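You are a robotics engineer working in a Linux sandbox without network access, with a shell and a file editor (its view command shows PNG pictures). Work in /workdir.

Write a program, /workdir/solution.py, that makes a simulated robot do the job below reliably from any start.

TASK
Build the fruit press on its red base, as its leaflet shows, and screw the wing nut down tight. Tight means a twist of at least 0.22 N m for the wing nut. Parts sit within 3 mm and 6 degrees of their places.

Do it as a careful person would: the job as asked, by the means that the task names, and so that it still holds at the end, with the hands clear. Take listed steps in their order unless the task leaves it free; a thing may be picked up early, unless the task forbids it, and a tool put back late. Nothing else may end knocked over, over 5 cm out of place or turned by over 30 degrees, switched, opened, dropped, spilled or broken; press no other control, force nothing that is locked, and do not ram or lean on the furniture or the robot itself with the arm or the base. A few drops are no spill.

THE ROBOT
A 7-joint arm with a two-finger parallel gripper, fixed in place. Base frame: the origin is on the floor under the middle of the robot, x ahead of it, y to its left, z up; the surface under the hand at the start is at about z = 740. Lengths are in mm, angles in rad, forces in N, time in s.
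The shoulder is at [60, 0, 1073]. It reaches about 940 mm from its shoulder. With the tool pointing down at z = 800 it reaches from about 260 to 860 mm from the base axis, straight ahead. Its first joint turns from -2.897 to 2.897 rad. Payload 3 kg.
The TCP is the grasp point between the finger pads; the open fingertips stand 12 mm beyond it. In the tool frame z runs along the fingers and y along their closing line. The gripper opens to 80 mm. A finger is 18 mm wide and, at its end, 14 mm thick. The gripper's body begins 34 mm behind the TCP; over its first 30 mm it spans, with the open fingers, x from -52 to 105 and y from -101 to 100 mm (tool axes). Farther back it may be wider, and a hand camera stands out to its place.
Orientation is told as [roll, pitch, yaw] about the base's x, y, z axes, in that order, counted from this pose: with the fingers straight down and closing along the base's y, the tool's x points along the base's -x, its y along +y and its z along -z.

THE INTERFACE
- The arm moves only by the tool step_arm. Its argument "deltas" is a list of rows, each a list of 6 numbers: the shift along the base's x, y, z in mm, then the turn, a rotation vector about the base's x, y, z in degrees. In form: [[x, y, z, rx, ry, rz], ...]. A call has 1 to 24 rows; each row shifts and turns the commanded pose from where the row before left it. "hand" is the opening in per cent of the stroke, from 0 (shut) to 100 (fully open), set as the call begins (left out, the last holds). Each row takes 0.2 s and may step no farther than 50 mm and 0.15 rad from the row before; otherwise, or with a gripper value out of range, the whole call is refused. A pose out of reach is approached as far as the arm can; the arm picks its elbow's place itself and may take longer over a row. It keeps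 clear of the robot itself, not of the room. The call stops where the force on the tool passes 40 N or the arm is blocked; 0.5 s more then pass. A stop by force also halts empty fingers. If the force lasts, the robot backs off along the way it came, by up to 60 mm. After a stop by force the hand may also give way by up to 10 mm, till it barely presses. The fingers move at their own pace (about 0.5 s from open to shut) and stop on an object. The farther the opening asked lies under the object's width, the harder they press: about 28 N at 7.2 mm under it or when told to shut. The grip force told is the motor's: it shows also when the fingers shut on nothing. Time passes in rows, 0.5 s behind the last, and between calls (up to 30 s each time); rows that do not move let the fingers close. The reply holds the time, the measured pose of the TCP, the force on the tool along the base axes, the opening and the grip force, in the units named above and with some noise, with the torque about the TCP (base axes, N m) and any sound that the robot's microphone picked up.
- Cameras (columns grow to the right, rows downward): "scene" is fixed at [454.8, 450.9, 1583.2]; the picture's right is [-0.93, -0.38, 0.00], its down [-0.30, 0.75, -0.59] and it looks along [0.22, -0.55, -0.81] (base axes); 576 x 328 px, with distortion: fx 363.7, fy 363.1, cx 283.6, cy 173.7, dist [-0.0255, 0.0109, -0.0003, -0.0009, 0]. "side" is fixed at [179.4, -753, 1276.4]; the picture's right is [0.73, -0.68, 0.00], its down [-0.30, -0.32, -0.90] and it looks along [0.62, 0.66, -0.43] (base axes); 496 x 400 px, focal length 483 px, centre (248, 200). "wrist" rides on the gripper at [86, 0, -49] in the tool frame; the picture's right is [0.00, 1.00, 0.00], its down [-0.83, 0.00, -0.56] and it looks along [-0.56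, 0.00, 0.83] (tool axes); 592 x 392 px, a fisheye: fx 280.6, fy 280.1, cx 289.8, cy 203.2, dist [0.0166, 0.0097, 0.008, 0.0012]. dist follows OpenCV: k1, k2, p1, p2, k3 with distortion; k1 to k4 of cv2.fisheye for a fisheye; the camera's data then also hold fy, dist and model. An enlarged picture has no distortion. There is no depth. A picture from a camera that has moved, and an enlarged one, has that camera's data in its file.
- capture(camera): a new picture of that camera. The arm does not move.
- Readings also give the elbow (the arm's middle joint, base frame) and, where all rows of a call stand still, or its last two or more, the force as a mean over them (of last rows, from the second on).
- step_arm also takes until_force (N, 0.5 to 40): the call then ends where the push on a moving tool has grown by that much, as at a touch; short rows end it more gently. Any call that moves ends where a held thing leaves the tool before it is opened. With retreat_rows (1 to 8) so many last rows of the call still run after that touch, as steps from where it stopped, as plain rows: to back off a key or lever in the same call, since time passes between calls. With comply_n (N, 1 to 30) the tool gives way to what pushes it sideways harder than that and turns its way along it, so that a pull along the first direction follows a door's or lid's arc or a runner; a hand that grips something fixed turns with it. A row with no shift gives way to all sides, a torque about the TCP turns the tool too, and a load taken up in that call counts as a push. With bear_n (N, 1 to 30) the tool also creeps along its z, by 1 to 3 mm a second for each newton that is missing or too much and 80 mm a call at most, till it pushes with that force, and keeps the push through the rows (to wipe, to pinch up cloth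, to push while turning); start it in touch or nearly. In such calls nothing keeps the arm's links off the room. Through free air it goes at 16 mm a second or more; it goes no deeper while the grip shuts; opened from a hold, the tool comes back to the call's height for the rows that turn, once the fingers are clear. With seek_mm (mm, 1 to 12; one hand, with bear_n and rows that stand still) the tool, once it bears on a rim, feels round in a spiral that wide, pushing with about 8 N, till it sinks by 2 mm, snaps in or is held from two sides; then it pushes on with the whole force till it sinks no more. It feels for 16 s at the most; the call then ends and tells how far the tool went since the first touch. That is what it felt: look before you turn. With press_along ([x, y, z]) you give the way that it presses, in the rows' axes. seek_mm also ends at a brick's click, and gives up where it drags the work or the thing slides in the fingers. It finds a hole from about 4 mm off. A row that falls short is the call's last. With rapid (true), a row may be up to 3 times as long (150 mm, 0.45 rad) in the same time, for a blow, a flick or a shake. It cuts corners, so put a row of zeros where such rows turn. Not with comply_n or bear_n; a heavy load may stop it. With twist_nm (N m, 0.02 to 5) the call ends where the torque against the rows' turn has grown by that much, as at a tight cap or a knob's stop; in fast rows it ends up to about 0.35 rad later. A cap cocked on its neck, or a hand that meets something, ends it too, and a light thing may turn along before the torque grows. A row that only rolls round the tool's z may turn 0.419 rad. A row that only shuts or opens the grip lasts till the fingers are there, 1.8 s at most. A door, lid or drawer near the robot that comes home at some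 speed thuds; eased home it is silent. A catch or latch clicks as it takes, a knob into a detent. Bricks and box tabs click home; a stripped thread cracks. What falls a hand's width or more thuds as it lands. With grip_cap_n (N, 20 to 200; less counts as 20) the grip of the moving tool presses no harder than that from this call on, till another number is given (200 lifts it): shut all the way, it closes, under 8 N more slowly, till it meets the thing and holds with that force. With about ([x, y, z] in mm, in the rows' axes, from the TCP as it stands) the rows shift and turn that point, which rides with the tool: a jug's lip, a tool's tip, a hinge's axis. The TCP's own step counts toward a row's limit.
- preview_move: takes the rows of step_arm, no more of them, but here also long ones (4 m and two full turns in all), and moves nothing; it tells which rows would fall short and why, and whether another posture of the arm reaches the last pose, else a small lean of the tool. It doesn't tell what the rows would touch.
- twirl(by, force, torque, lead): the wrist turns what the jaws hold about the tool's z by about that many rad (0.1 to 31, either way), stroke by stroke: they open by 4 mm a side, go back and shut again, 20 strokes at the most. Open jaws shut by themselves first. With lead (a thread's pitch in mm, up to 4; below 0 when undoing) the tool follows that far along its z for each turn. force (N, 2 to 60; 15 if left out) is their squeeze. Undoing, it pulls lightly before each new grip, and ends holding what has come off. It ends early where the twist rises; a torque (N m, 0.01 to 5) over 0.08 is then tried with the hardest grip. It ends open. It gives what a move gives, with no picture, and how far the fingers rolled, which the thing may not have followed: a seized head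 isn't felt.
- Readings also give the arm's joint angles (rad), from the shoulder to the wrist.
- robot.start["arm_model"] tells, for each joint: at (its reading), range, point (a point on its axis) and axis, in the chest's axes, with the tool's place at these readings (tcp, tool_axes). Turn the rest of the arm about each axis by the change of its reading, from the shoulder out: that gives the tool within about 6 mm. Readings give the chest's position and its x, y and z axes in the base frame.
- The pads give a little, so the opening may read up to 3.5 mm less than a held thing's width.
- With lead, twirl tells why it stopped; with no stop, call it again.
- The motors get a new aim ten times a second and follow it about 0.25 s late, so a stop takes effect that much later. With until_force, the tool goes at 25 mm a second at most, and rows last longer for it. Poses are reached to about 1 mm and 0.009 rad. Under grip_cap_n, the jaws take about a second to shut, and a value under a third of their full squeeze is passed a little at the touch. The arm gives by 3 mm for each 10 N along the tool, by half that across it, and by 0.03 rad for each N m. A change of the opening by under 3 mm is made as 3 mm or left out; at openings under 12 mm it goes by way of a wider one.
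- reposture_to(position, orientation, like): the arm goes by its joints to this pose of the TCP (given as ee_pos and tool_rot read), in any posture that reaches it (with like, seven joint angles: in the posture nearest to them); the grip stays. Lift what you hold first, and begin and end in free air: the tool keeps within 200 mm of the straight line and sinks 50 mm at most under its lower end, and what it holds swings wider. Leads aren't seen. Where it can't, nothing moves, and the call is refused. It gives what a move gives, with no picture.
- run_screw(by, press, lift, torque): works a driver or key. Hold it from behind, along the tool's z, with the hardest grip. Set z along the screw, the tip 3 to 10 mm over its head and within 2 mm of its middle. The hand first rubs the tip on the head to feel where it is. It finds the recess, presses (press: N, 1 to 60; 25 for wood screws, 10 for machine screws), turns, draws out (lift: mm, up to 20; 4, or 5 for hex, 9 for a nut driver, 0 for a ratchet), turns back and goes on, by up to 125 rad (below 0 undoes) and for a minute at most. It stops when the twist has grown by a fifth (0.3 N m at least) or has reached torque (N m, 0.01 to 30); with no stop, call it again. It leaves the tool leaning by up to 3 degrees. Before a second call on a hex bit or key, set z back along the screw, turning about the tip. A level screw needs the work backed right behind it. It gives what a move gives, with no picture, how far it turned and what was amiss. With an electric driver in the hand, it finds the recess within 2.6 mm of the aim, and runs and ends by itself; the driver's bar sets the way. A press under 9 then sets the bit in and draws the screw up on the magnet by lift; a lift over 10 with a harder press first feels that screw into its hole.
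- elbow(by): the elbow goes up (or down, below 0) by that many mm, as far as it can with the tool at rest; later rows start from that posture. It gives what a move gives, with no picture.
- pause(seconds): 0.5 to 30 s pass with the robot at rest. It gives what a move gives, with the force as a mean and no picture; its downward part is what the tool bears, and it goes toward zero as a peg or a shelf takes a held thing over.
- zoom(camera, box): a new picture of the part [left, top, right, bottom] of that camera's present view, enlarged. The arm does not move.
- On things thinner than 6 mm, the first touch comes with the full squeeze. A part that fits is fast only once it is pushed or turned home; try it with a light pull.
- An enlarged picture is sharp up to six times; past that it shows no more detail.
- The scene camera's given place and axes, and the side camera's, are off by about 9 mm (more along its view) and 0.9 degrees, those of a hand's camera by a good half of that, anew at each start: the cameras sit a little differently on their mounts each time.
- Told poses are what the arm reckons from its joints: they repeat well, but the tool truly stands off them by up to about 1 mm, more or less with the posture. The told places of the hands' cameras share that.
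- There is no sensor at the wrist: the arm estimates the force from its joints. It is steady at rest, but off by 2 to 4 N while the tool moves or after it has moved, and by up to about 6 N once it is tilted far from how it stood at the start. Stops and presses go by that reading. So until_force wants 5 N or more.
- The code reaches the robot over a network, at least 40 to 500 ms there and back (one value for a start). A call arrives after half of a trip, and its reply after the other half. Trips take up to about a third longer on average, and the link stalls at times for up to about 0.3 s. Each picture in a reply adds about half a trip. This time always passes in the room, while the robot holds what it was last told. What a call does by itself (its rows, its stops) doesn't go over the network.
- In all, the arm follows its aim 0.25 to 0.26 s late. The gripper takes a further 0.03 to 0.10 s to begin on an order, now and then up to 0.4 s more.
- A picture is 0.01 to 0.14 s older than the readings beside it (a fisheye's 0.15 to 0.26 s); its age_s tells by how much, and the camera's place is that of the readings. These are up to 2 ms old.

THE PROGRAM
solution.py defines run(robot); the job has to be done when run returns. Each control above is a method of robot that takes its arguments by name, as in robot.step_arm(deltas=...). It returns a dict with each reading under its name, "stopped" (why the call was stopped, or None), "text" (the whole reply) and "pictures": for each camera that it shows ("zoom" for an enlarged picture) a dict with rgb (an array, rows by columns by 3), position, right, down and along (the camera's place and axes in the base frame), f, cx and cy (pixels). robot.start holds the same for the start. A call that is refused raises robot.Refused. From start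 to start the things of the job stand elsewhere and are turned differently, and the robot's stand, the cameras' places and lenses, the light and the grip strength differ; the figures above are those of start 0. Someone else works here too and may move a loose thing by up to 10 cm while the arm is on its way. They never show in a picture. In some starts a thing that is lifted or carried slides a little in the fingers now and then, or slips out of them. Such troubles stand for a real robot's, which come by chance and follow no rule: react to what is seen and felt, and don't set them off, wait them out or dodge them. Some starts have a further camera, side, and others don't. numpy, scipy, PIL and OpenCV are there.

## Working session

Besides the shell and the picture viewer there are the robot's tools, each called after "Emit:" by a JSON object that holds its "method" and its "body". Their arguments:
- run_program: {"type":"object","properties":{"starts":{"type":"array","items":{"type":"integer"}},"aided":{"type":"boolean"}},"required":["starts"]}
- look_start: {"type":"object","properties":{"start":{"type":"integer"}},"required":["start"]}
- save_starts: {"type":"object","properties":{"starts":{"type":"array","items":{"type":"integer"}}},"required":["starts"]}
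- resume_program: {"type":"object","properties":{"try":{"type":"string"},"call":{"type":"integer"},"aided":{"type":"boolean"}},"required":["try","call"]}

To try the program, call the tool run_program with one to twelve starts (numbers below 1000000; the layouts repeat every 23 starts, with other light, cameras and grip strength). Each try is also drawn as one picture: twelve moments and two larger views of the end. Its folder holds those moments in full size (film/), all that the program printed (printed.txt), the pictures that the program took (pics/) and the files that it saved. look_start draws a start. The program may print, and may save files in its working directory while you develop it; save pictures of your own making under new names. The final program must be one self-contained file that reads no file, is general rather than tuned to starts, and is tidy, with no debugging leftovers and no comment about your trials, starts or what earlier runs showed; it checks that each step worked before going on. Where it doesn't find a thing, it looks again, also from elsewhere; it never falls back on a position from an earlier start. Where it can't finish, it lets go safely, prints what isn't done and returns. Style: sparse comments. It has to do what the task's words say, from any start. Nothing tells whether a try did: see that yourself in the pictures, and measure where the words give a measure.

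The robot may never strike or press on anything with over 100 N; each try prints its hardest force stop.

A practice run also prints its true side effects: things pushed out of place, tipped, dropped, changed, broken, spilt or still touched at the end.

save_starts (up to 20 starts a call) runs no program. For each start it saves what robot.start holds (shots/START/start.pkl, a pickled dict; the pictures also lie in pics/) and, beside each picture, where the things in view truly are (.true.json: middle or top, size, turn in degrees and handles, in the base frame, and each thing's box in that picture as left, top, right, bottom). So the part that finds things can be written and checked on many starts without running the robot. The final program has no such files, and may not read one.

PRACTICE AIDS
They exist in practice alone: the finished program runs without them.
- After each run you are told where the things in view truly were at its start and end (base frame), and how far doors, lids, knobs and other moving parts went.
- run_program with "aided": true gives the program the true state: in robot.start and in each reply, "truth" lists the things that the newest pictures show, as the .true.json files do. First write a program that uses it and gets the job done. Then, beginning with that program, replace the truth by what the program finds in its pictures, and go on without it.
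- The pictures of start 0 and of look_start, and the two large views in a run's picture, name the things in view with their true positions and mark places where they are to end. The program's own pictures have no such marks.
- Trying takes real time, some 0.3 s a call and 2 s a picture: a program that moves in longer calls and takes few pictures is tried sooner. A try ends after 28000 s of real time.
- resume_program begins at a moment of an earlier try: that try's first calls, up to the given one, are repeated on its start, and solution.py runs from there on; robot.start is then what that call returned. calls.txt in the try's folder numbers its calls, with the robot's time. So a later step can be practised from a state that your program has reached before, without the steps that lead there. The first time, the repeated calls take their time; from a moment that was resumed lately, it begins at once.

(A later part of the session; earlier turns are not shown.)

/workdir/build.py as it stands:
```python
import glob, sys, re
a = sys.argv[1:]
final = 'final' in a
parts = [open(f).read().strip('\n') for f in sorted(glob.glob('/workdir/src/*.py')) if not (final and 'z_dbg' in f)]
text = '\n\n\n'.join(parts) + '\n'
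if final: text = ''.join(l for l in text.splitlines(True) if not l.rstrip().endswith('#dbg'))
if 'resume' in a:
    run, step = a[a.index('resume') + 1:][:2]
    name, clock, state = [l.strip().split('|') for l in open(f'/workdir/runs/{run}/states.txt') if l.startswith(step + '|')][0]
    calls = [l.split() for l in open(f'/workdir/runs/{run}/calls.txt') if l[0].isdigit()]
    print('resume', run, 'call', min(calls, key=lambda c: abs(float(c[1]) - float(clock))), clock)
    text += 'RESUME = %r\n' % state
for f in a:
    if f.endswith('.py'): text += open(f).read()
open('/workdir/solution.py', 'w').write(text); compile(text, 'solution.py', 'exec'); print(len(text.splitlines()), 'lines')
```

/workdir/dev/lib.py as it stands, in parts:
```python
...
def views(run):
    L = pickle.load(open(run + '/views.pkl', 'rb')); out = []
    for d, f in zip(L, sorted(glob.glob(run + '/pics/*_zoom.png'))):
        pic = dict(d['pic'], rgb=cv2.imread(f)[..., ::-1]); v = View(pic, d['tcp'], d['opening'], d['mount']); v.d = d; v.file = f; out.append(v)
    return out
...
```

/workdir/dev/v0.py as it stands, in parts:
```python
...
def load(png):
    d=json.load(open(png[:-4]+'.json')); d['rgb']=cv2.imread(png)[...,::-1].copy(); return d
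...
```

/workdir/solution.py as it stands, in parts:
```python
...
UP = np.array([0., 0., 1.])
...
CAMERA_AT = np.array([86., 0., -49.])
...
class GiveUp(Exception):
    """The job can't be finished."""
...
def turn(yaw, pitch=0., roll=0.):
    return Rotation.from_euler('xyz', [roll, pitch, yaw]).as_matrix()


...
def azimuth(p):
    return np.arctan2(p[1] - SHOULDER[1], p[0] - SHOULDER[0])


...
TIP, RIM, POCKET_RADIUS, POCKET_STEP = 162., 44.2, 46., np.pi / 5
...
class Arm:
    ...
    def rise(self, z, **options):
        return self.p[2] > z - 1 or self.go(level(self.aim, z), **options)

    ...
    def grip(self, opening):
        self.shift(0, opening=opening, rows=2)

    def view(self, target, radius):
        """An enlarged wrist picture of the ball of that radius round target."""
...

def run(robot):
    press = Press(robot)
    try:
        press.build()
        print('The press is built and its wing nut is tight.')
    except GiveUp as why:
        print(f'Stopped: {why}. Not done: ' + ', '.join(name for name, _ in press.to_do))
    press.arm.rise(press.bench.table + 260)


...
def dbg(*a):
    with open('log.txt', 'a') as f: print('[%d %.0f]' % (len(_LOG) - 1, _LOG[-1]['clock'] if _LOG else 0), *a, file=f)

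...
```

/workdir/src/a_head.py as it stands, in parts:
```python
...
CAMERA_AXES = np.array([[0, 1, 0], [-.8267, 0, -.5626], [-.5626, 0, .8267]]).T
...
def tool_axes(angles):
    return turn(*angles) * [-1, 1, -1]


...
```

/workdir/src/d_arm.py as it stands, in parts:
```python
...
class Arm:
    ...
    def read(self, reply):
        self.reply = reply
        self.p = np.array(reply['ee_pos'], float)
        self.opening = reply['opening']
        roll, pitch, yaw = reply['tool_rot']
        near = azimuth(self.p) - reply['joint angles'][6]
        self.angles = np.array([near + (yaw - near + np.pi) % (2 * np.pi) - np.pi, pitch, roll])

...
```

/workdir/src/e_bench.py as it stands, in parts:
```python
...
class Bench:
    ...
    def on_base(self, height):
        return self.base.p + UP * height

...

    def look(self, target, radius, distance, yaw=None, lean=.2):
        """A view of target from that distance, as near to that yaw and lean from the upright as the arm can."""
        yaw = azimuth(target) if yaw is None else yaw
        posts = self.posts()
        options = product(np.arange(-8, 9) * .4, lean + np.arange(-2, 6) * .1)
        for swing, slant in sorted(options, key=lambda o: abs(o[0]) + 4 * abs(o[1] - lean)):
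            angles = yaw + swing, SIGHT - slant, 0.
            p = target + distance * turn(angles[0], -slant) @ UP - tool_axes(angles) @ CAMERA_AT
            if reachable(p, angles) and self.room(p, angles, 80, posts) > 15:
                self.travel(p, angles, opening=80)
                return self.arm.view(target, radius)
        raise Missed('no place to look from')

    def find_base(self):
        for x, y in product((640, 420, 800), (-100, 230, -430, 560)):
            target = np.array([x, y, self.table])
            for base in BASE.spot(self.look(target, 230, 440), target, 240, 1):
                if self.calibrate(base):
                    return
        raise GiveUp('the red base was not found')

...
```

View /workdir/pics/d_1.png

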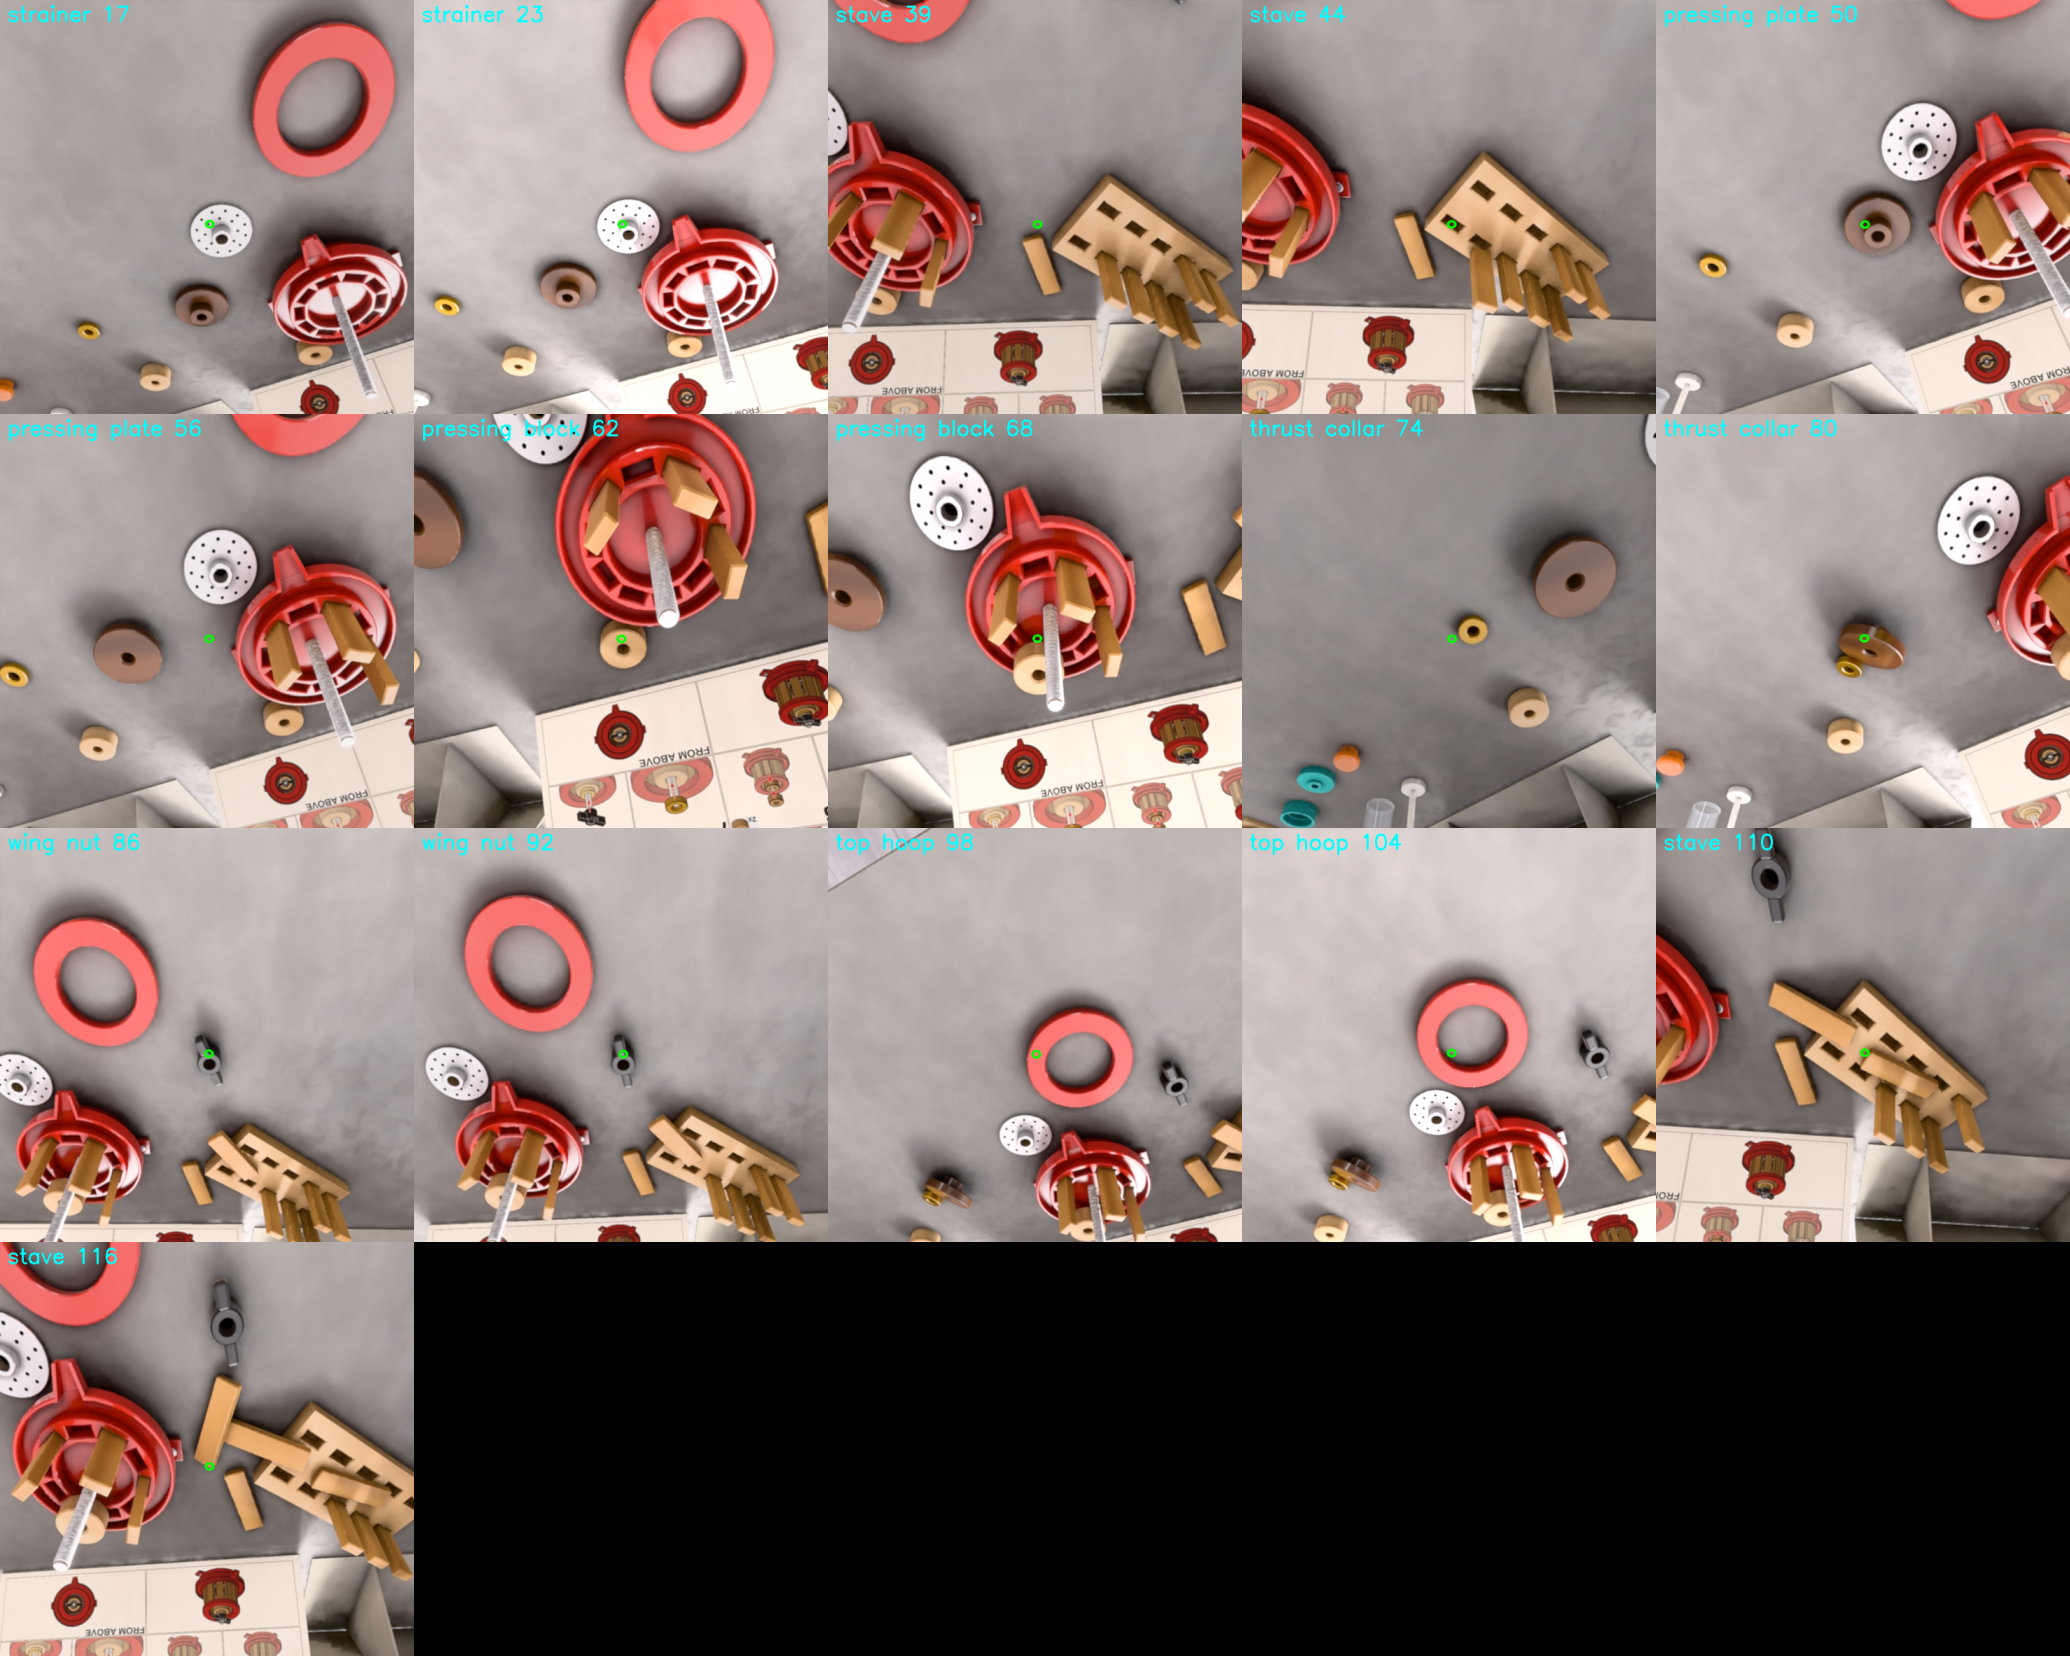

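```bash
cd /workdir; head -12 runs/024_start4/log.txt | cut -c1-200; echo; head -9 runs/023_start4/log.txt | cut -c1-200; grep -h calibrated runs/0{18,23,24}_start{3,4,6,7,8}/log.txt; grep -c touched runs/023*/log.txt; grep "stands" runs/023_start4/log.txt | head -3;  grep "last look" runs/023_start4/log.txt | head -5
```

```text
[2 14] base [606.4  145.96 741.05   0.01] 0.91 0.92
[3 20] base [606.77 152.72 739.96   0.01] 0.83 0.85
[4 25] base [606.77 146.91 739.27   0.01] 0.87 0.86
[5 30] base [611.58 144.68 738.58   0.01] 0.86 0.72
[6 34] base [612.77 146.17 741.58   0.01] 0.93 0.97
[7 39] base [613.88 151.03 740.5    0.01] 0.85 0.9
[7 39] calibrated [609.88 149.37 740.32   0.03  -2.02   1.96   0.68  -0.81   0.36  -1.4 ] 0.8501483679525222
[7 39] spout 0.6563417771467703
[15 84] stock [('hoop', [447.5, 274.6], 0.95), ('plate', [658.7, -178.2], 0.83), ('strainer', [430.0, 18.9], 0.82), ('block', [525.5, -150.9], 0.97), ('block', [685.9, -0.6], 0.95), ('collar', [527.7,
[16 92] rack [713.95 358.36 740.32] 0.07295574207063321 0.70475644
[16 92] grip strainer -11.0 65.98 [429.99  18.89 758.32] [0.05 0.   0.  ] 38
[17 97] last look [-1.52  0.88 -0.  ] 0.74

[2 13] base [606.43 146.1  740.88   0.01] 0.91 0.89
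[3 19] base [606.69 152.63 740.03   0.01] 0.83 0.85
[4 24] base [606.57 146.65 739.19   0.01] 0.87 0.87
[5 29] base [611.05 144.39 739.98   0.01] 0.87 0.85
[6 33] base [612.82 146.08 741.67   0.01] 0.94 0.93
[7 38] base [614.08 151.   740.56   0.01] 0.83 0.89
[7 38] calibrated [609.97 149.32 739.82   0.01  -2.83   2.47   1.09  -0.58  -0.27   0.38] 0.8862512363996043
[7 38] spout 0.6369538673835676
[15 81] stock [('hoop', [447.5, 273.2], 0.95), ('plate', [658.8, -179.3], 0.82), ('strainer', [429.8, 18.1], 0.81), ('block', [527.2, -155.7], 0.97), ('block', [687.5, -0.6], 0.94), ('collar', [528.0,
[6 28] calibrated [ 709.8  -100.34  739.6     0.      0.89   -3.2    13.25   -0.04   -0.04   -0.4 ] 0.9204747774480713
[7 38] calibrated [609.97 149.32 739.82   0.01  -2.83   2.47   1.09  -0.58  -0.27   0.38] 0.8862512363996043
[6 30] calibrated [610.16  50.03 739.7   -0.    -0.01  -1.21   1.65  -0.06  -0.28   0.17] 0.8184965380811078
[6 36] calibrated [660.56  -0.64 740.51   0.     0.93  -2.2    0.67   0.55   0.71   0.02] 0.8847675568743818
[6 31] calibrated [660.09 -99.79 740.21  -0.     7.81  -1.54  -4.79   0.07   0.84   0.37] 0.8877349159248269
[6 28] calibrated [ 709.94 -100.41  739.64   -0.01    1.11   -2.65   13.16   -0.12   -0.42    0.33] 0.8948931116389549
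[7 39] calibrated [609.88 149.37 740.32   0.03  -2.02   1.96   0.68  -0.81   0.36  -1.4 ] 0.8501483679525222
[6 29] calibrated [610.14  49.97 739.38   0.    -0.55  -1.51   2.     0.08  -0.14  -0.05] 0.847675568743818
[6 34] calibrated [660.36  -0.63 740.56   0.01   0.44  -2.73   0.5    0.7    0.94  -0.25] 0.8936696340257171
[6 30] calibrated [660.04 -99.78 739.72  -0.     8.16  -1.44  -4.1   -0.08   0.81   0.53] 0.8768545994065282
runs/023_start10/log.txt:1
runs/023_start11/log.txt:0
runs/023_start3/log.txt:22
runs/023_start4/log.txt:2
runs/023_start5/log.txt:1
runs/023_start6/log.txt:1
runs/023_start7/log.txt:0
runs/023_start8/log.txt:0
runs/023_start9/log.txt:0
[24 168] stands [-0.45  0.31  1.86] 0.76
[27 203] stands [-1.    0.43  1.61] 0.88
[30 231] stands [-0.28  0.91  1.6 ] 0.88
[17 95] last look [-0.78 -0.55  0.01] 0.16
[19 104] last look [ 0.73  0.77 -0.02] 0.83
[22 137] last look [-0.6   1.63  0.  ] 0.76
[25 176] last look [-0.07  1.4   0.  ] 0.76
[28 207] last look [0.16 1.47 0.  ] 0.79grep: runs/018_start3/log.txt: No such file or directory
grep: runs/018_start4/log.txt: No such file or directory
grep: runs/018_start6/log.txt: No such file or directory
grep: runs/018_start7/log.txt: No such file or directory
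grep: runs/018_start8/log.txt: No such file or directory
```

```bash
cd /workdir; cat > dev/t10.py <<'E'
exec(open('/workdir/dev/lib.py').read())
for s in range(12):
    L = pickle.load(open('runs/018_start%d/views.pkl' % s, 'rb'))
    out = []
    for d in L:
        if 'angles' not in d: continue
        A = tool_axes(d['angles']); pic = d['pic']
        told = np.array([pic[k] for k in ('right', 'down', 'along')]).T
        out.append(np.r_[(pic['position'] - d['tcp']) @ A, 100 * Rotation.from_matrix(CAMERA_AXES.T @ A.T @ told).as_rotvec()])
    print(s, np.mean(out, 0), np.std(out, 0))
print(L[0]['pic'])
E
python3 dev/t10.py
```

```text
0 [ 86.38  -0.42 -48.96   0.01   0.    -0.06] [0.21 0.28 0.24 0.05 0.05 0.08]
1 [ 85.43  -0.14 -49.02   0.03  -0.1    0.01] [0.18 0.38 0.16 0.06 0.05 0.06]
2 [ 85.62   0.17 -49.03   0.13  -0.01   0.12] [0.25 0.25 0.21 0.07 0.06 0.09]
3 [ 85.55   0.28 -49.16   0.1   -0.09   0.05] [0.24 0.27 0.18 0.06 0.05 0.06]
4 [ 85.58  -0.12 -49.1    0.08   0.07  -0.13] [0.15 0.25 0.11 0.04 0.08 0.03]
5 [ 85.45  -0.1  -49.13  -0.05   0.01   0.05] [0.11 0.36 0.08 0.07 0.02 0.08]
6 [ 85.47  -0.2  -49.11   0.02  -0.03  -0.14] [0.23 0.4  0.16 0.07 0.07 0.06]
7 [ 86.02   0.51 -49.03  -0.08   0.    -0.1 ] [0.34 0.08 0.16 0.08 0.05 0.04]
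8 [ 85.56  -0.5  -49.19   0.05  -0.06   0.08] [0.2  0.3  0.18 0.06 0.06 0.05]
9 [ 86.03   0.42 -49.03   0.16   0.05  -0.18] [0.3  0.16 0.2  0.05 0.04 0.1 ]
10 [ 86.6   -0.03 -49.01  -0.06  -0.03  -0.08] [0.2  0.3  0.21 0.08 0.07 0.07]
11 [ 85.67  -0.23 -49.06  -0.01   0.03   0.  ] [0.19 0.3  0.17 0.07 0.06 0.04]
{'position': array([ 593.2, -258.9, 1137.5]), 'right': array([0.44, 0.9 , 0.  ]), 'down': array([ 0.74, -0.36,  0.56]), 'along': array([ 0.51, -0.24, -0.83]), 'f': 490.2, 'cx': 296.8, 'cy': 436.0, 'age_s': 0.184}
```

```bash
cd /workdir; python3 - <<'E'
s = open('src/e_bench.py').read()
s = s.replace("def look(self, target, radius, distance, yaw=None, lean=.2):", "def look(self, target, radius, distance, yaw=None, lean=.2, aside=0.):")
s = s.replace("p = target + distance * turn(angles[0], -slant) @ UP - tool_axes(angles) @ CAMERA_AT", "p = target + turn(angles[0], -slant) @ [0, aside, distance] - tool_axes(angles) @ CAMERA_AT")
open('src/e_bench.py', 'w').write(s)
E
cat > dev/x_cal.py <<'E'
def experiment(press):
    arm, bench = press.arm, press.bench
    arm.rise(bench.table + 330)
    bench.find_base()
    dbg('extra', len(_LOG))
    b = bench.base
    for distance, swing, lean, aside in ((260, 2.6, .1, 0), (250, 0, .3, 170), (250, 0, .3, -170), (175, 0, .65, 0), (175, -1.2, .65, 0), (175, 1.2, .65, 0), (450, 0, .3, 0), (230, 0, .39, 120), (230, 0, .39, -120)):
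        bench.look(bench.on_base(RIM), 85, distance, azimuth(b.p) + swing, lean, aside)
    for op in (80, 22):
        arm.grip(op)
        arm.view(arm.p, 55 if op > 50 else 30)
    raise GiveUp('over')
E
python3 build.py dev/x_cal.py; sed -i 's/^def run(robot):/def run(robot):/' solution.py
```

```text
1020 lines
```

Emit:
{"method": "run_program", "body": {"starts": [0,1,3,4,5,7,8,11]}}

```text
start 0: the program ran to its end; ended at 86 s after 58 calls; force stops 0; side effects: none; picture: runs/025_start0/film.png
truly, at the start (base frame, mm): oak stave middle [815.0, 196.0, 788.0], turned 178.0 degrees; oak stave middle [813.0, 158.0, 788.0], turned 178.0 degrees; oak stave middle [812.0, 120.0, 788.0], turned 178.0 degrees; oak stave middle [810.0, 82.0, 788.0], turned 178.0 degrees; oak stave middle [809.0, 44.0, 788.0], turned 178.0 degrees; oak stave middle [861.0, 194.0, 788.0], turned 178.0 degrees; oak stave middle [859.0, 156.0, 788.0], turned 178.0 degrees; oak stave middle [858.0, 118.0, 788.0], turned 178.0 degrees; oak stave middle [856.0, 80.0, 788.0], turned 178.0 degrees; oak stave middle [855.0, 42.0, 788.0], turned 178.0 degrees; strainer plate middle [650.0, -193.0, 748.0], turned 86.0 degrees; pressing plate middle [857.0, -177.0, 753.0], turned 155.0 degrees; pressing block middle [656.0, -312.0, 752.0], turned 166.0 degrees; pressing block middle [689.0, -455.0, 752.0], turned -137.0 degrees; thrust collar middle [796.0, -443.0, 744.0], turned -31.0 degrees; top hoop middle [622.0, -3.0, 746.0], turned 141.0 degrees
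truly, at the end (base frame, mm): oak stave middle [815.0, 196.0, 788.0], turned 178.0 degrees; oak stave middle [813.0, 158.0, 788.0], turned 178.0 degrees; oak stave middle [812.0, 120.0, 788.0], turned 178.0 degrees; oak stave middle [810.0, 82.0, 788.0], turned 178.0 degrees; oak stave middle [809.0, 44.0, 788.0], turned 178.0 degrees; oak stave middle [861.0, 194.0, 788.0], turned 178.0 degrees; oak stave middle [859.0, 156.0, 788.0], turned 178.0 degrees; oak stave middle [858.0, 118.0, 788.0], turned 178.0 degrees; oak stave middle [856.0, 80.0, 788.0], turned 178.0 degrees; oak stave middle [855.0, 42.0, 788.0], turned 178.0 degrees; strainer plate middle [650.0, -193.0, 748.0], turned 86.0 degrees; pressing plate middle [857.0, -177.0, 753.0], turned 155.0 degrees; pressing block middle [656.0, -312.0, 752.0], turned 166.0 degrees; pressing block middle [689.0, -455.0, 752.0], turned -137.0 degrees; thrust collar middle [796.0, -443.0, 744.0], turned -31.0 degrees; top hoop middle [622.0, -3.0, 746.0], turned 141.0 degrees
Stopped: over. Not done: find the parts, strainer, stave 1, stave 2, stave 3, stave 4, stave 5, stave 6, stave 7, stave 8, stave 9, stave 10, pressing plate, top hoop, pressing block, pressing block, thrust collar, wing nut, tighten the wing nut

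start 1: the program ran to its end; ended at 88 s after 58 calls; force stops 0; side effects: none; picture: runs/025_start1/film.png
truly, at the start (base frame, mm): oak stave middle [688.0, 187.0, 788.0], turned 145.0 degrees; oak stave middle [666.0, 156.0, 788.0], turned 145.0 degrees; oak stave middle [644.0, 124.0, 788.0], turned 145.0 degrees; oak stave middle [622.0, 93.0, 788.0], turned 145.0 degrees; oak stave middle [600.0, 62.0, 788.0], turned 145.0 degrees; oak stave middle [726.0, 160.0, 788.0], turned 145.0 degrees; oak stave middle [704.0, 129.0, 788.0], turned 145.0 degrees; oak stave middle [682.0, 98.0, 788.0], turned 145.0 degrees; oak stave middle [660.0, 67.0, 788.0], turned 145.0 degrees; oak stave middle [638.0, 36.0, 788.0], turned 145.0 degrees; strainer plate middle [379.0, -283.0, 748.0], turned -81.0 degrees; pressing plate middle [558.0, -309.0, 753.0], turned -76.0 degrees; pressing block middle [655.0, -457.0, 752.0], turned -127.0 degrees; pressing block middle [717.0, -210.0, 752.0], turned -154.0 degrees; thrust collar middle [518.0, -473.0, 744.0], turned -103.0 degrees; top hoop middle [407.0, -99.0, 746.0], turned 172.0 degrees
truly, at the end (base frame, mm): oak stave middle [688.0, 187.0, 788.0], turned 145.0 degrees; oak stave middle [666.0, 156.0, 788.0], turned 145.0 degrees; oak stave middle [644.0, 124.0, 788.0], turned 145.0 degrees; oak stave middle [622.0, 93.0, 788.0], turned 145.0 degrees; oak stave middle [600.0, 62.0, 788.0], turned 145.0 degrees; oak stave middle [726.0, 160.0, 788.0], turned 145.0 degrees; oak stave middle [704.0, 129.0, 788.0], turned 145.0 degrees; oak stave middle [682.0, 98.0, 788.0], turned 145.0 degrees; oak stave middle [660.0, 67.0, 788.0], turned 145.0 degrees; oak stave middle [638.0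, 36.0, 788.0], turned 145.0 degrees; strainer plate middle [379.0, -283.0, 748.0], turned -81.0 degrees; pressing plate middle [558.0, -309.0, 753.0], turned -76.0 degrees; pressing block middle [655.0, -457.0, 752.0], turned -127.0 degrees; pressing block middle [717.0, -210.0, 752.0], turned -154.0 degrees; thrust collar middle [518.0, -473.0, 744.0], turned -103.0 degrees; top hoop middle [407.0, -99.0, 746.0], turned 172.0 degrees
Stopped: over. Not done: find the parts, strainer, stave 1, stave 2, stave 3, stave 4, stave 5, stave 6, stave 7, stave 8, stave 9, stave 10, pressing plate, top hoop, pressing block, pressing block, thrust collar, wing nut, tighten the wing nut

start 3: the program ran to its end; ended at 66 s after 58 calls; force stops 0; side effects: none; picture: runs/025_start3/film.png
truly, at the start (base frame, mm): oak stave middle [733.0, 220.0, 788.0], turned 159.0 degrees; oak stave middle [719.0, 185.0, 788.0], turned 159.0 degrees; oak stave middle [706.0, 149.0, 788.0], turned 159.0 degrees; oak stave middle [692.0, 114.0, 788.0], turned 159.0 degrees; oak stave middle [678.0, 78.0, 788.0], turned 159.0 degrees; oak stave middle [776.0, 204.0, 788.0], turned 159.0 degrees; oak stave middle [762.0, 168.0, 788.0], turned 159.0 degrees; oak stave middle [749.0, 133.0, 788.0], turned 159.0 degrees; oak stave middle [735.0, 97.0, 788.0], turned 159.0 degrees; oak stave middle [721.0, 62.0, 788.0], turned 159.0 degrees; strainer plate middle [572.0, -151.0, 748.0], turned -153.0 degrees; pressing plate middle [569.0, -324.0, 753.0], turned -99.0 degrees; pressing block middle [809.0, -204.0, 752.0], turned -65.0 degrees; pressing block middle [782.0, -304.0, 752.0], turned -103.0 degrees; thrust collar middle [797.0, -415.0, 744.0], turned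 -9.0 degrees; top hoop middle [531.0, -6.0, 746.0], turned -42.0 degrees
truly, at the end (base frame, mm): oak stave middle [733.0, 220.0, 788.0], turned 159.0 degrees; oak stave middle [719.0, 185.0, 788.0], turned 159.0 degrees; oak stave middle [706.0, 149.0, 788.0], turned 159.0 degrees; oak stave middle [692.0, 114.0, 788.0], turned 159.0 degrees; oak stave middle [678.0, 78.0, 788.0], turned 159.0 degrees; oak stave middle [776.0, 204.0, 788.0], turned 159.0 degrees; oak stave middle [762.0, 168.0, 788.0], turned 159.0 degrees; oak stave middle [749.0, 133.0, 788.0], turned 159.0 degrees; oak stave middle [735.0, 97.0, 788.0], turned 159.0 degrees; oak stave middle [721.0, 62.0, 788.0], turned 159.0 degrees; strainer plate middle [572.0, -151.0, 748.0], turned -153.0 degrees; pressing plate middle [569.0, -324.0, 753.0], turned -99.0 degrees; pressing block middle [809.0, -204.0, 752.0], turned -65.0 degrees; pressing block middle [782.0, -304.0, 752.0], turned -103.0 degrees; thrust collar middle [797.0, -415.0, 744.0], turned -9.0 degrees; top hoop middle [531.0, -6.0, 746.0], turned -42.0 degrees
Stopped: over. Not done: find the parts, strainer, stave 1, stave 2, stave 3, stave 4, stave 5, stave 6, stave 7, stave 8, stave 9, stave 10, pressing plate, top hoop, pressing block, pressing block, thrust collar, wing nut, tighten the wing nut

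start 4: the program ran to its end; ended at 88 s after 61 calls; force stops 0; side effects: none; picture: runs/025_start4/film.png
truly, at the start (base frame, mm): oak stave middle [687.0, 435.0, 788.0], turned -177.0 degrees; oak stave middle [689.0, 397.0, 788.0], turned -177.0 degrees; oak stave middle [691.0, 359.0, 788.0], turned -177.0 degrees; oak stave middle [692.0, 321.0, 788.0], turned -177.0 degrees; oak stave middle [694.0, 283.0, 788.0], turned -177.0 degrees; oak stave middle [733.0, 437.0, 788.0], turned -177.0 degrees; oak stave middle [735.0, 399.0, 788.0], turned -177.0 degrees; oak stave middle [737.0, 361.0, 788.0], turned -177.0 degrees; oak stave middle [738.0, 323.0, 788.0], turned -177.0 degrees; oak stave middle [740.0, 285.0, 788.0], turned -177.0 degrees; strainer plate middle [429.0, 19.0, 748.0], turned 54.0 degrees; pressing plate middle [660.0, -179.0, 753.0], turned 98.0 degrees; pressing block middle [686.0, 1.0, 752.0], turned -123.0 degrees; pressing block middle [526.0, -153.0, 752.0], turned 58.0 degrees; thrust collar middle [527.0, 55.0, 744.0], turned 62.0 degrees; top hoop middle [446.0, 274.0, 746.0], turned -31.0 degrees
truly, at the end (base frame, mm): oak stave middle [687.0, 435.0, 788.0], turned -177.0 degrees; oak stave middle [689.0, 397.0, 788.0], turned -177.0 degrees; oak stave middle [691.0, 359.0, 788.0], turned -177.0 degrees; oak stave middle [692.0, 321.0, 788.0], turned -177.0 degrees; oak stave middle [694.0, 283.0, 788.0], turned -177.0 degrees; oak stave middle [733.0, 437.0, 788.0], turned -177.0 degrees; oak stave middle [735.0, 399.0, 788.0], turned -177.0 degrees; oak stave middle [737.0, 361.0, 788.0], turned -177.0 degrees; oak stave middle [738.0, 323.0, 788.0], turned -177.0 degrees; oak stave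 middle [740.0, 285.0, 788.0], turned -177.0 degrees; strainer plate middle [429.0, 19.0, 748.0], turned 54.0 degrees; pressing plate middle [660.0, -179.0, 753.0], turned 98.0 degrees; pressing block middle [686.0, 1.0, 752.0], turned -123.0 degrees; pressing block middle [526.0, -153.0, 752.0], turned 58.0 degrees; thrust collar middle [527.0, 55.0, 744.0], turned 62.0 degrees; top hoop middle [446.0, 274.0, 746.0], turned -31.0 degrees
Stopped: over. Not done: find the parts, strainer, stave 1, stave 2, stave 3, stave 4, stave 5, stave 6, stave 7, stave 8, stave 9, stave 10, pressing plate, top hoop, pressing block, pressing block, thrust collar, wing nut, tighten the wing nut

start 5: the program ran to its end; ended at 72 s after 61 calls; force stops 0; side effects: none; picture: runs/025_start5/film.png
truly, at the start (base frame, mm): oak stave middle [681.0, 442.0, 788.0], turned -171.0 degrees; oak stave middle [687.0, 404.0, 788.0], turned -171.0 degrees; oak stave middle [693.0, 367.0, 788.0], turned -171.0 degrees; oak stave middle [698.0, 329.0, 788.0], turned -171.0 degrees; oak stave middle [704.0, 292.0, 788.0], turned -171.0 degrees; oak stave middle [726.0, 449.0, 788.0], turned -171.0 degrees; oak stave middle [732.0, 411.0, 788.0], turned -171.0 degrees; oak stave middle [738.0, 374.0, 788.0], turned -171.0 degrees; oak stave middle [744.0, 336.0, 788.0], turned -171.0 degrees; oak stave middle [750.0, 299.0, 788.0], turned -171.0 degrees; strainer plate middle [482.0, -118.0, 748.0], turned -5.0 degrees; pressing plate middle [714.0, 149.0, 753.0], turned 101.0 degrees; pressing block middle [557.0, 98.0, 752.0], turned 91.0 degrees; pressing block middle [519.0, 314.0, 752.0], turned 156.0 degrees; thrust collar middle [484.0, 41.0, 744.0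], turned 168.0 degrees; top hoop middle [456.0, 596.0, 746.0], turned 149.0 degrees
truly, at the end (base frame, mm): oak stave middle [681.0, 442.0, 788.0], turned -171.0 degrees; oak stave middle [687.0, 404.0, 788.0], turned -171.0 degrees; oak stave middle [693.0, 367.0, 788.0], turned -171.0 degrees; oak stave middle [698.0, 329.0, 788.0], turned -171.0 degrees; oak stave middle [704.0, 292.0, 788.0], turned -171.0 degrees; oak stave middle [726.0, 449.0, 788.0], turned -171.0 degrees; oak stave middle [732.0, 411.0, 788.0], turned -171.0 degrees; oak stave middle [738.0, 374.0, 788.0], turned -171.0 degrees; oak stave middle [744.0, 336.0, 788.0], turned -171.0 degrees; oak stave middle [750.0, 299.0, 788.0], turned -171.0 degrees; strainer plate middle [482.0, -118.0, 748.0], turned -5.0 degrees; pressing plate middle [714.0, 149.0, 753.0], turned 101.0 degrees; pressing block middle [557.0, 98.0, 752.0], turned 91.0 degrees; pressing block middle [519.0, 314.0, 752.0], turned 156.0 degrees; thrust collar middle [484.0, 41.0, 744.0], turned 168.0 degrees; top hoop middle [456.0, 596.0, 746.0], turned 149.0 degrees
Stopped: over. Not done: find the parts, strainer, stave 1, stave 2, stave 3, stave 4, stave 5, stave 6, stave 7, stave 8, stave 9, stave 10, pressing plate, top hoop, pressing block, pressing block, thrust collar, wing nut, tighten the wing nut

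start 7: the program ran to its end; ended at 86 s after 58 calls; force stops 0; side effects: none; picture: runs/025_start7/film.png
truly, at the start (base frame, mm): oak stave middle [729.0, 268.0, 788.0], turned -179.0 degrees; oak stave middle [730.0, 230.0, 788.0], turned -179.0 degrees; oak stave middle [731.0, 192.0, 788.0], turned -179.0 degrees; oak stave middle [731.0, 154.0, 788.0], turned -179.0 degrees; oak stave middle [732.0, 116.0, 788.0], turned -179.0 degrees; oak stave middle [775.0, 269.0, 788.0], turned -179.0 degrees; oak stave middle [776.0, 231.0, 788.0], turned -179.0 degrees; oak stave middle [777.0, 193.0, 788.0], turned -179.0 degrees; oak stave middle [777.0, 155.0, 788.0], turned -179.0 degrees; oak stave middle [778.0, 117.0, 788.0], turned -179.0 degrees; strainer plate middle [576.0, -303.0, 748.0], turned -55.0 degrees; pressing plate middle [707.0, -316.0, 753.0], turned 21.0 degrees; pressing block middle [633.0, -153.0, 752.0], turned 49.0 degrees; pressing block middle [752.0, -173.0, 752.0], turned 75.0 degrees; thrust collar middle [489.0, -173.0, 744.0], turned -112.0 degrees; top hoop middle [491.0, -18.0, 746.0], turned -156.0 degrees
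truly, at the end (base frame, mm): oak stave middle [729.0, 268.0, 788.0], turned -179.0 degrees; oak stave middle [730.0, 230.0, 788.0], turned -179.0 degrees; oak stave middle [731.0, 192.0, 788.0], turned -179.0 degrees; oak stave middle [731.0, 154.0, 788.0], turned -179.0 degrees; oak stave middle [732.0, 116.0, 788.0], turned -179.0 degrees; oak stave middle [775.0, 269.0, 788.0], turned -179.0 degrees; oak stave middle [776.0, 231.0, 788.0], turned -179.0 degrees; oak stave middle [777.0, 193.0, 788.0], turned -179.0 degrees; oak stave middle [777.0, 155.0, 788.0], turned -179.0 degrees; oak stave middle [778.0, 117.0, 788.0], turned -179.0 degrees; strainer plate middle [576.0, -303.0, 748.0], turned -55.0 degrees; pressing plate middle [707.0, -316.0, 753.0], turned 21.0 degrees; pressing block middle [633.0, -153.0, 752.0], turned 49.0 degrees; pressing block middle [752.0, -173.0, 752.0], turned 75.0 degrees; thrust collar middle [489.0, -173.0, 744.0], turned -112.0 degrees; top hoop middle [491.0, -18.0, 746.0], turned -156.0 degrees
Stopped: over. Not done: find the parts, strainer, stave 1, stave 2, stave 3, stave 4, stave 5, stave 6, stave 7, stave 8, stave 9, stave 10, pressing plate, top hoop, pressing block, pressing block, thrust collar, wing nut, tighten the wing nut

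start 8: the program ran to its end; ended at 75 s after 58 calls; force stops 0; side effects: none; picture: runs/025_start8/film.png
truly, at the start (base frame, mm): oak stave middle [700.0, 244.0, 788.0], turned 180.0 degrees; oak stave middle [700.0, 206.0, 788.0], turned 180.0 degrees; oak stave middle [699.0, 168.0, 788.0], turned 180.0 degrees; oak stave middle [699.0, 130.0, 788.0], turned 180.0 degrees; oak stave middle [699.0, 92.0, 788.0], turned 180.0 degrees; oak stave middle [746.0, 244.0, 788.0], turned 180.0 degrees; oak stave middle [746.0, 206.0, 788.0], turned 180.0 degrees; oak stave middle [745.0, 168.0, 788.0], turned 180.0 degrees; oak stave middle [745.0, 130.0, 788.0], turned 180.0 degrees; oak stave middle [745.0, 92.0, 788.0], turned 180.0 degrees; strainer plate middle [561.0, -457.0, 748.0], turned 20.0 degrees; pressing plate middle [579.0, -221.0, 753.0], turned 59.0 degrees; pressing block middle [753.0, -266.0, 752.0], turned -124.0 degrees; pressing block middle [401.0, -173.0, 752.0], turned 102.0 degrees; thrust collar middle [663.0, -386.0, 744.0], turned -103.0 degrees; top hoop middle [471.0, 20.0, 746.0], turned 103.0 degrees
truly, at the end (base frame, mm): oak stave middle [700.0, 244.0, 788.0], turned 180.0 degrees; oak stave middle [700.0, 206.0, 788.0], turned 180.0 degrees; oak stave middle [699.0, 168.0, 788.0], turned 180.0 degrees; oak stave middle [699.0, 130.0, 788.0], turned 180.0 degrees; oak stave middle [699.0, 92.0, 788.0], turned 180.0 degrees; oak stave middle [746.0, 244.0, 788.0], turned 180.0 degrees; oak stave middle [746.0, 206.0, 788.0], turned 180.0 degrees; oak stave middle [745.0, 168.0, 788.0], turned 180.0 degrees; oak stave middle [745.0, 130.0, 788.0], turned 180.0 degrees; oak stave middle [745.0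, 92.0, 788.0], turned 180.0 degrees; strainer plate middle [561.0, -457.0, 748.0], turned 20.0 degrees; pressing plate middle [579.0, -221.0, 753.0], turned 59.0 degrees; pressing block middle [753.0, -266.0, 752.0], turned -124.0 degrees; pressing block middle [401.0, -173.0, 752.0], turned 102.0 degrees; thrust collar middle [663.0, -386.0, 744.0], turned -103.0 degrees; top hoop middle [471.0, 20.0, 746.0], turned 103.0 degrees
Stopped: over. Not done: find the parts, strainer, stave 1, stave 2, stave 3, stave 4, stave 5, stave 6, stave 7, stave 8, stave 9, stave 10, pressing plate, top hoop, pressing block, pressing block, thrust collar, wing nut, tighten the wing nut

start 11: the program ran to its end; ended at 78 s after 59 calls; force stops 0; side effects: none; picture: runs/025_start11/film.png
truly, at the start (base frame, mm): oak stave middle [693.0, 359.0, 788.0], turned -176.0 degrees; oak stave middle [696.0, 321.0, 788.0], turned -176.0 degrees; oak stave middle [698.0, 283.0, 788.0], turned -176.0 degrees; oak stave middle [701.0, 246.0, 788.0], turned -176.0 degrees; oak stave middle [703.0, 208.0, 788.0], turned -176.0 degrees; oak stave middle [739.0, 362.0, 788.0], turned -176.0 degrees; oak stave middle [741.0, 324.0, 788.0], turned -176.0 degrees; oak stave middle [744.0, 287.0, 788.0], turned -176.0 degrees; oak stave middle [747.0, 249.0, 788.0], turned -176.0 degrees; oak stave middle [749.0, 211.0, 788.0], turned -176.0 degrees; strainer plate middle [400.0, 168.0, 748.0], turned 131.0 degrees; pressing plate middle [644.0, -326.0, 753.0], turned -52.0 degrees; pressing block middle [456.0, -37.0, 752.0], turned 133.0 degrees; pressing block middle [515.0, -137.0, 752.0], turned 158.0 degrees; thrust collar middle [706.0, -126.0, 744.0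], turned -63.0 degrees; top hoop middle [488.0, 341.0, 746.0], turned -120.0 degrees
truly, at the end (base frame, mm): oak stave middle [693.0, 359.0, 788.0], turned -176.0 degrees; oak stave middle [696.0, 321.0, 788.0], turned -176.0 degrees; oak stave middle [698.0, 283.0, 788.0], turned -176.0 degrees; oak stave middle [701.0, 246.0, 788.0], turned -176.0 degrees; oak stave middle [703.0, 208.0, 788.0], turned -176.0 degrees; oak stave middle [739.0, 362.0, 788.0], turned -176.0 degrees; oak stave middle [741.0, 324.0, 788.0], turned -176.0 degrees; oak stave middle [744.0, 287.0, 788.0], turned -176.0 degrees; oak stave middle [747.0, 249.0, 788.0], turned -176.0 degrees; oak stave middle [749.0, 211.0, 788.0], turned -176.0 degrees; strainer plate middle [400.0, 168.0, 748.0], turned 131.0 degrees; pressing plate middle [644.0, -326.0, 753.0], turned -52.0 degrees; pressing block middle [456.0, -37.0, 752.0], turned 133.0 degrees; pressing block middle [515.0, -137.0, 752.0], turned 158.0 degrees; thrust collar middle [706.0, -126.0, 744.0], turned -63.0 degrees; top hoop middle [488.0, 341.0, 746.0], turned -120.0 degrees
Stopped: over. Not done: find the parts, strainer, stave 1, stave 2, stave 3, stave 4, stave 5, stave 6, stave 7, stave 8, stave 9, stave 10, pressing plate, top hoop, pressing block, pressing block, thrust collar, wing nut, tighten the wing nut
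```

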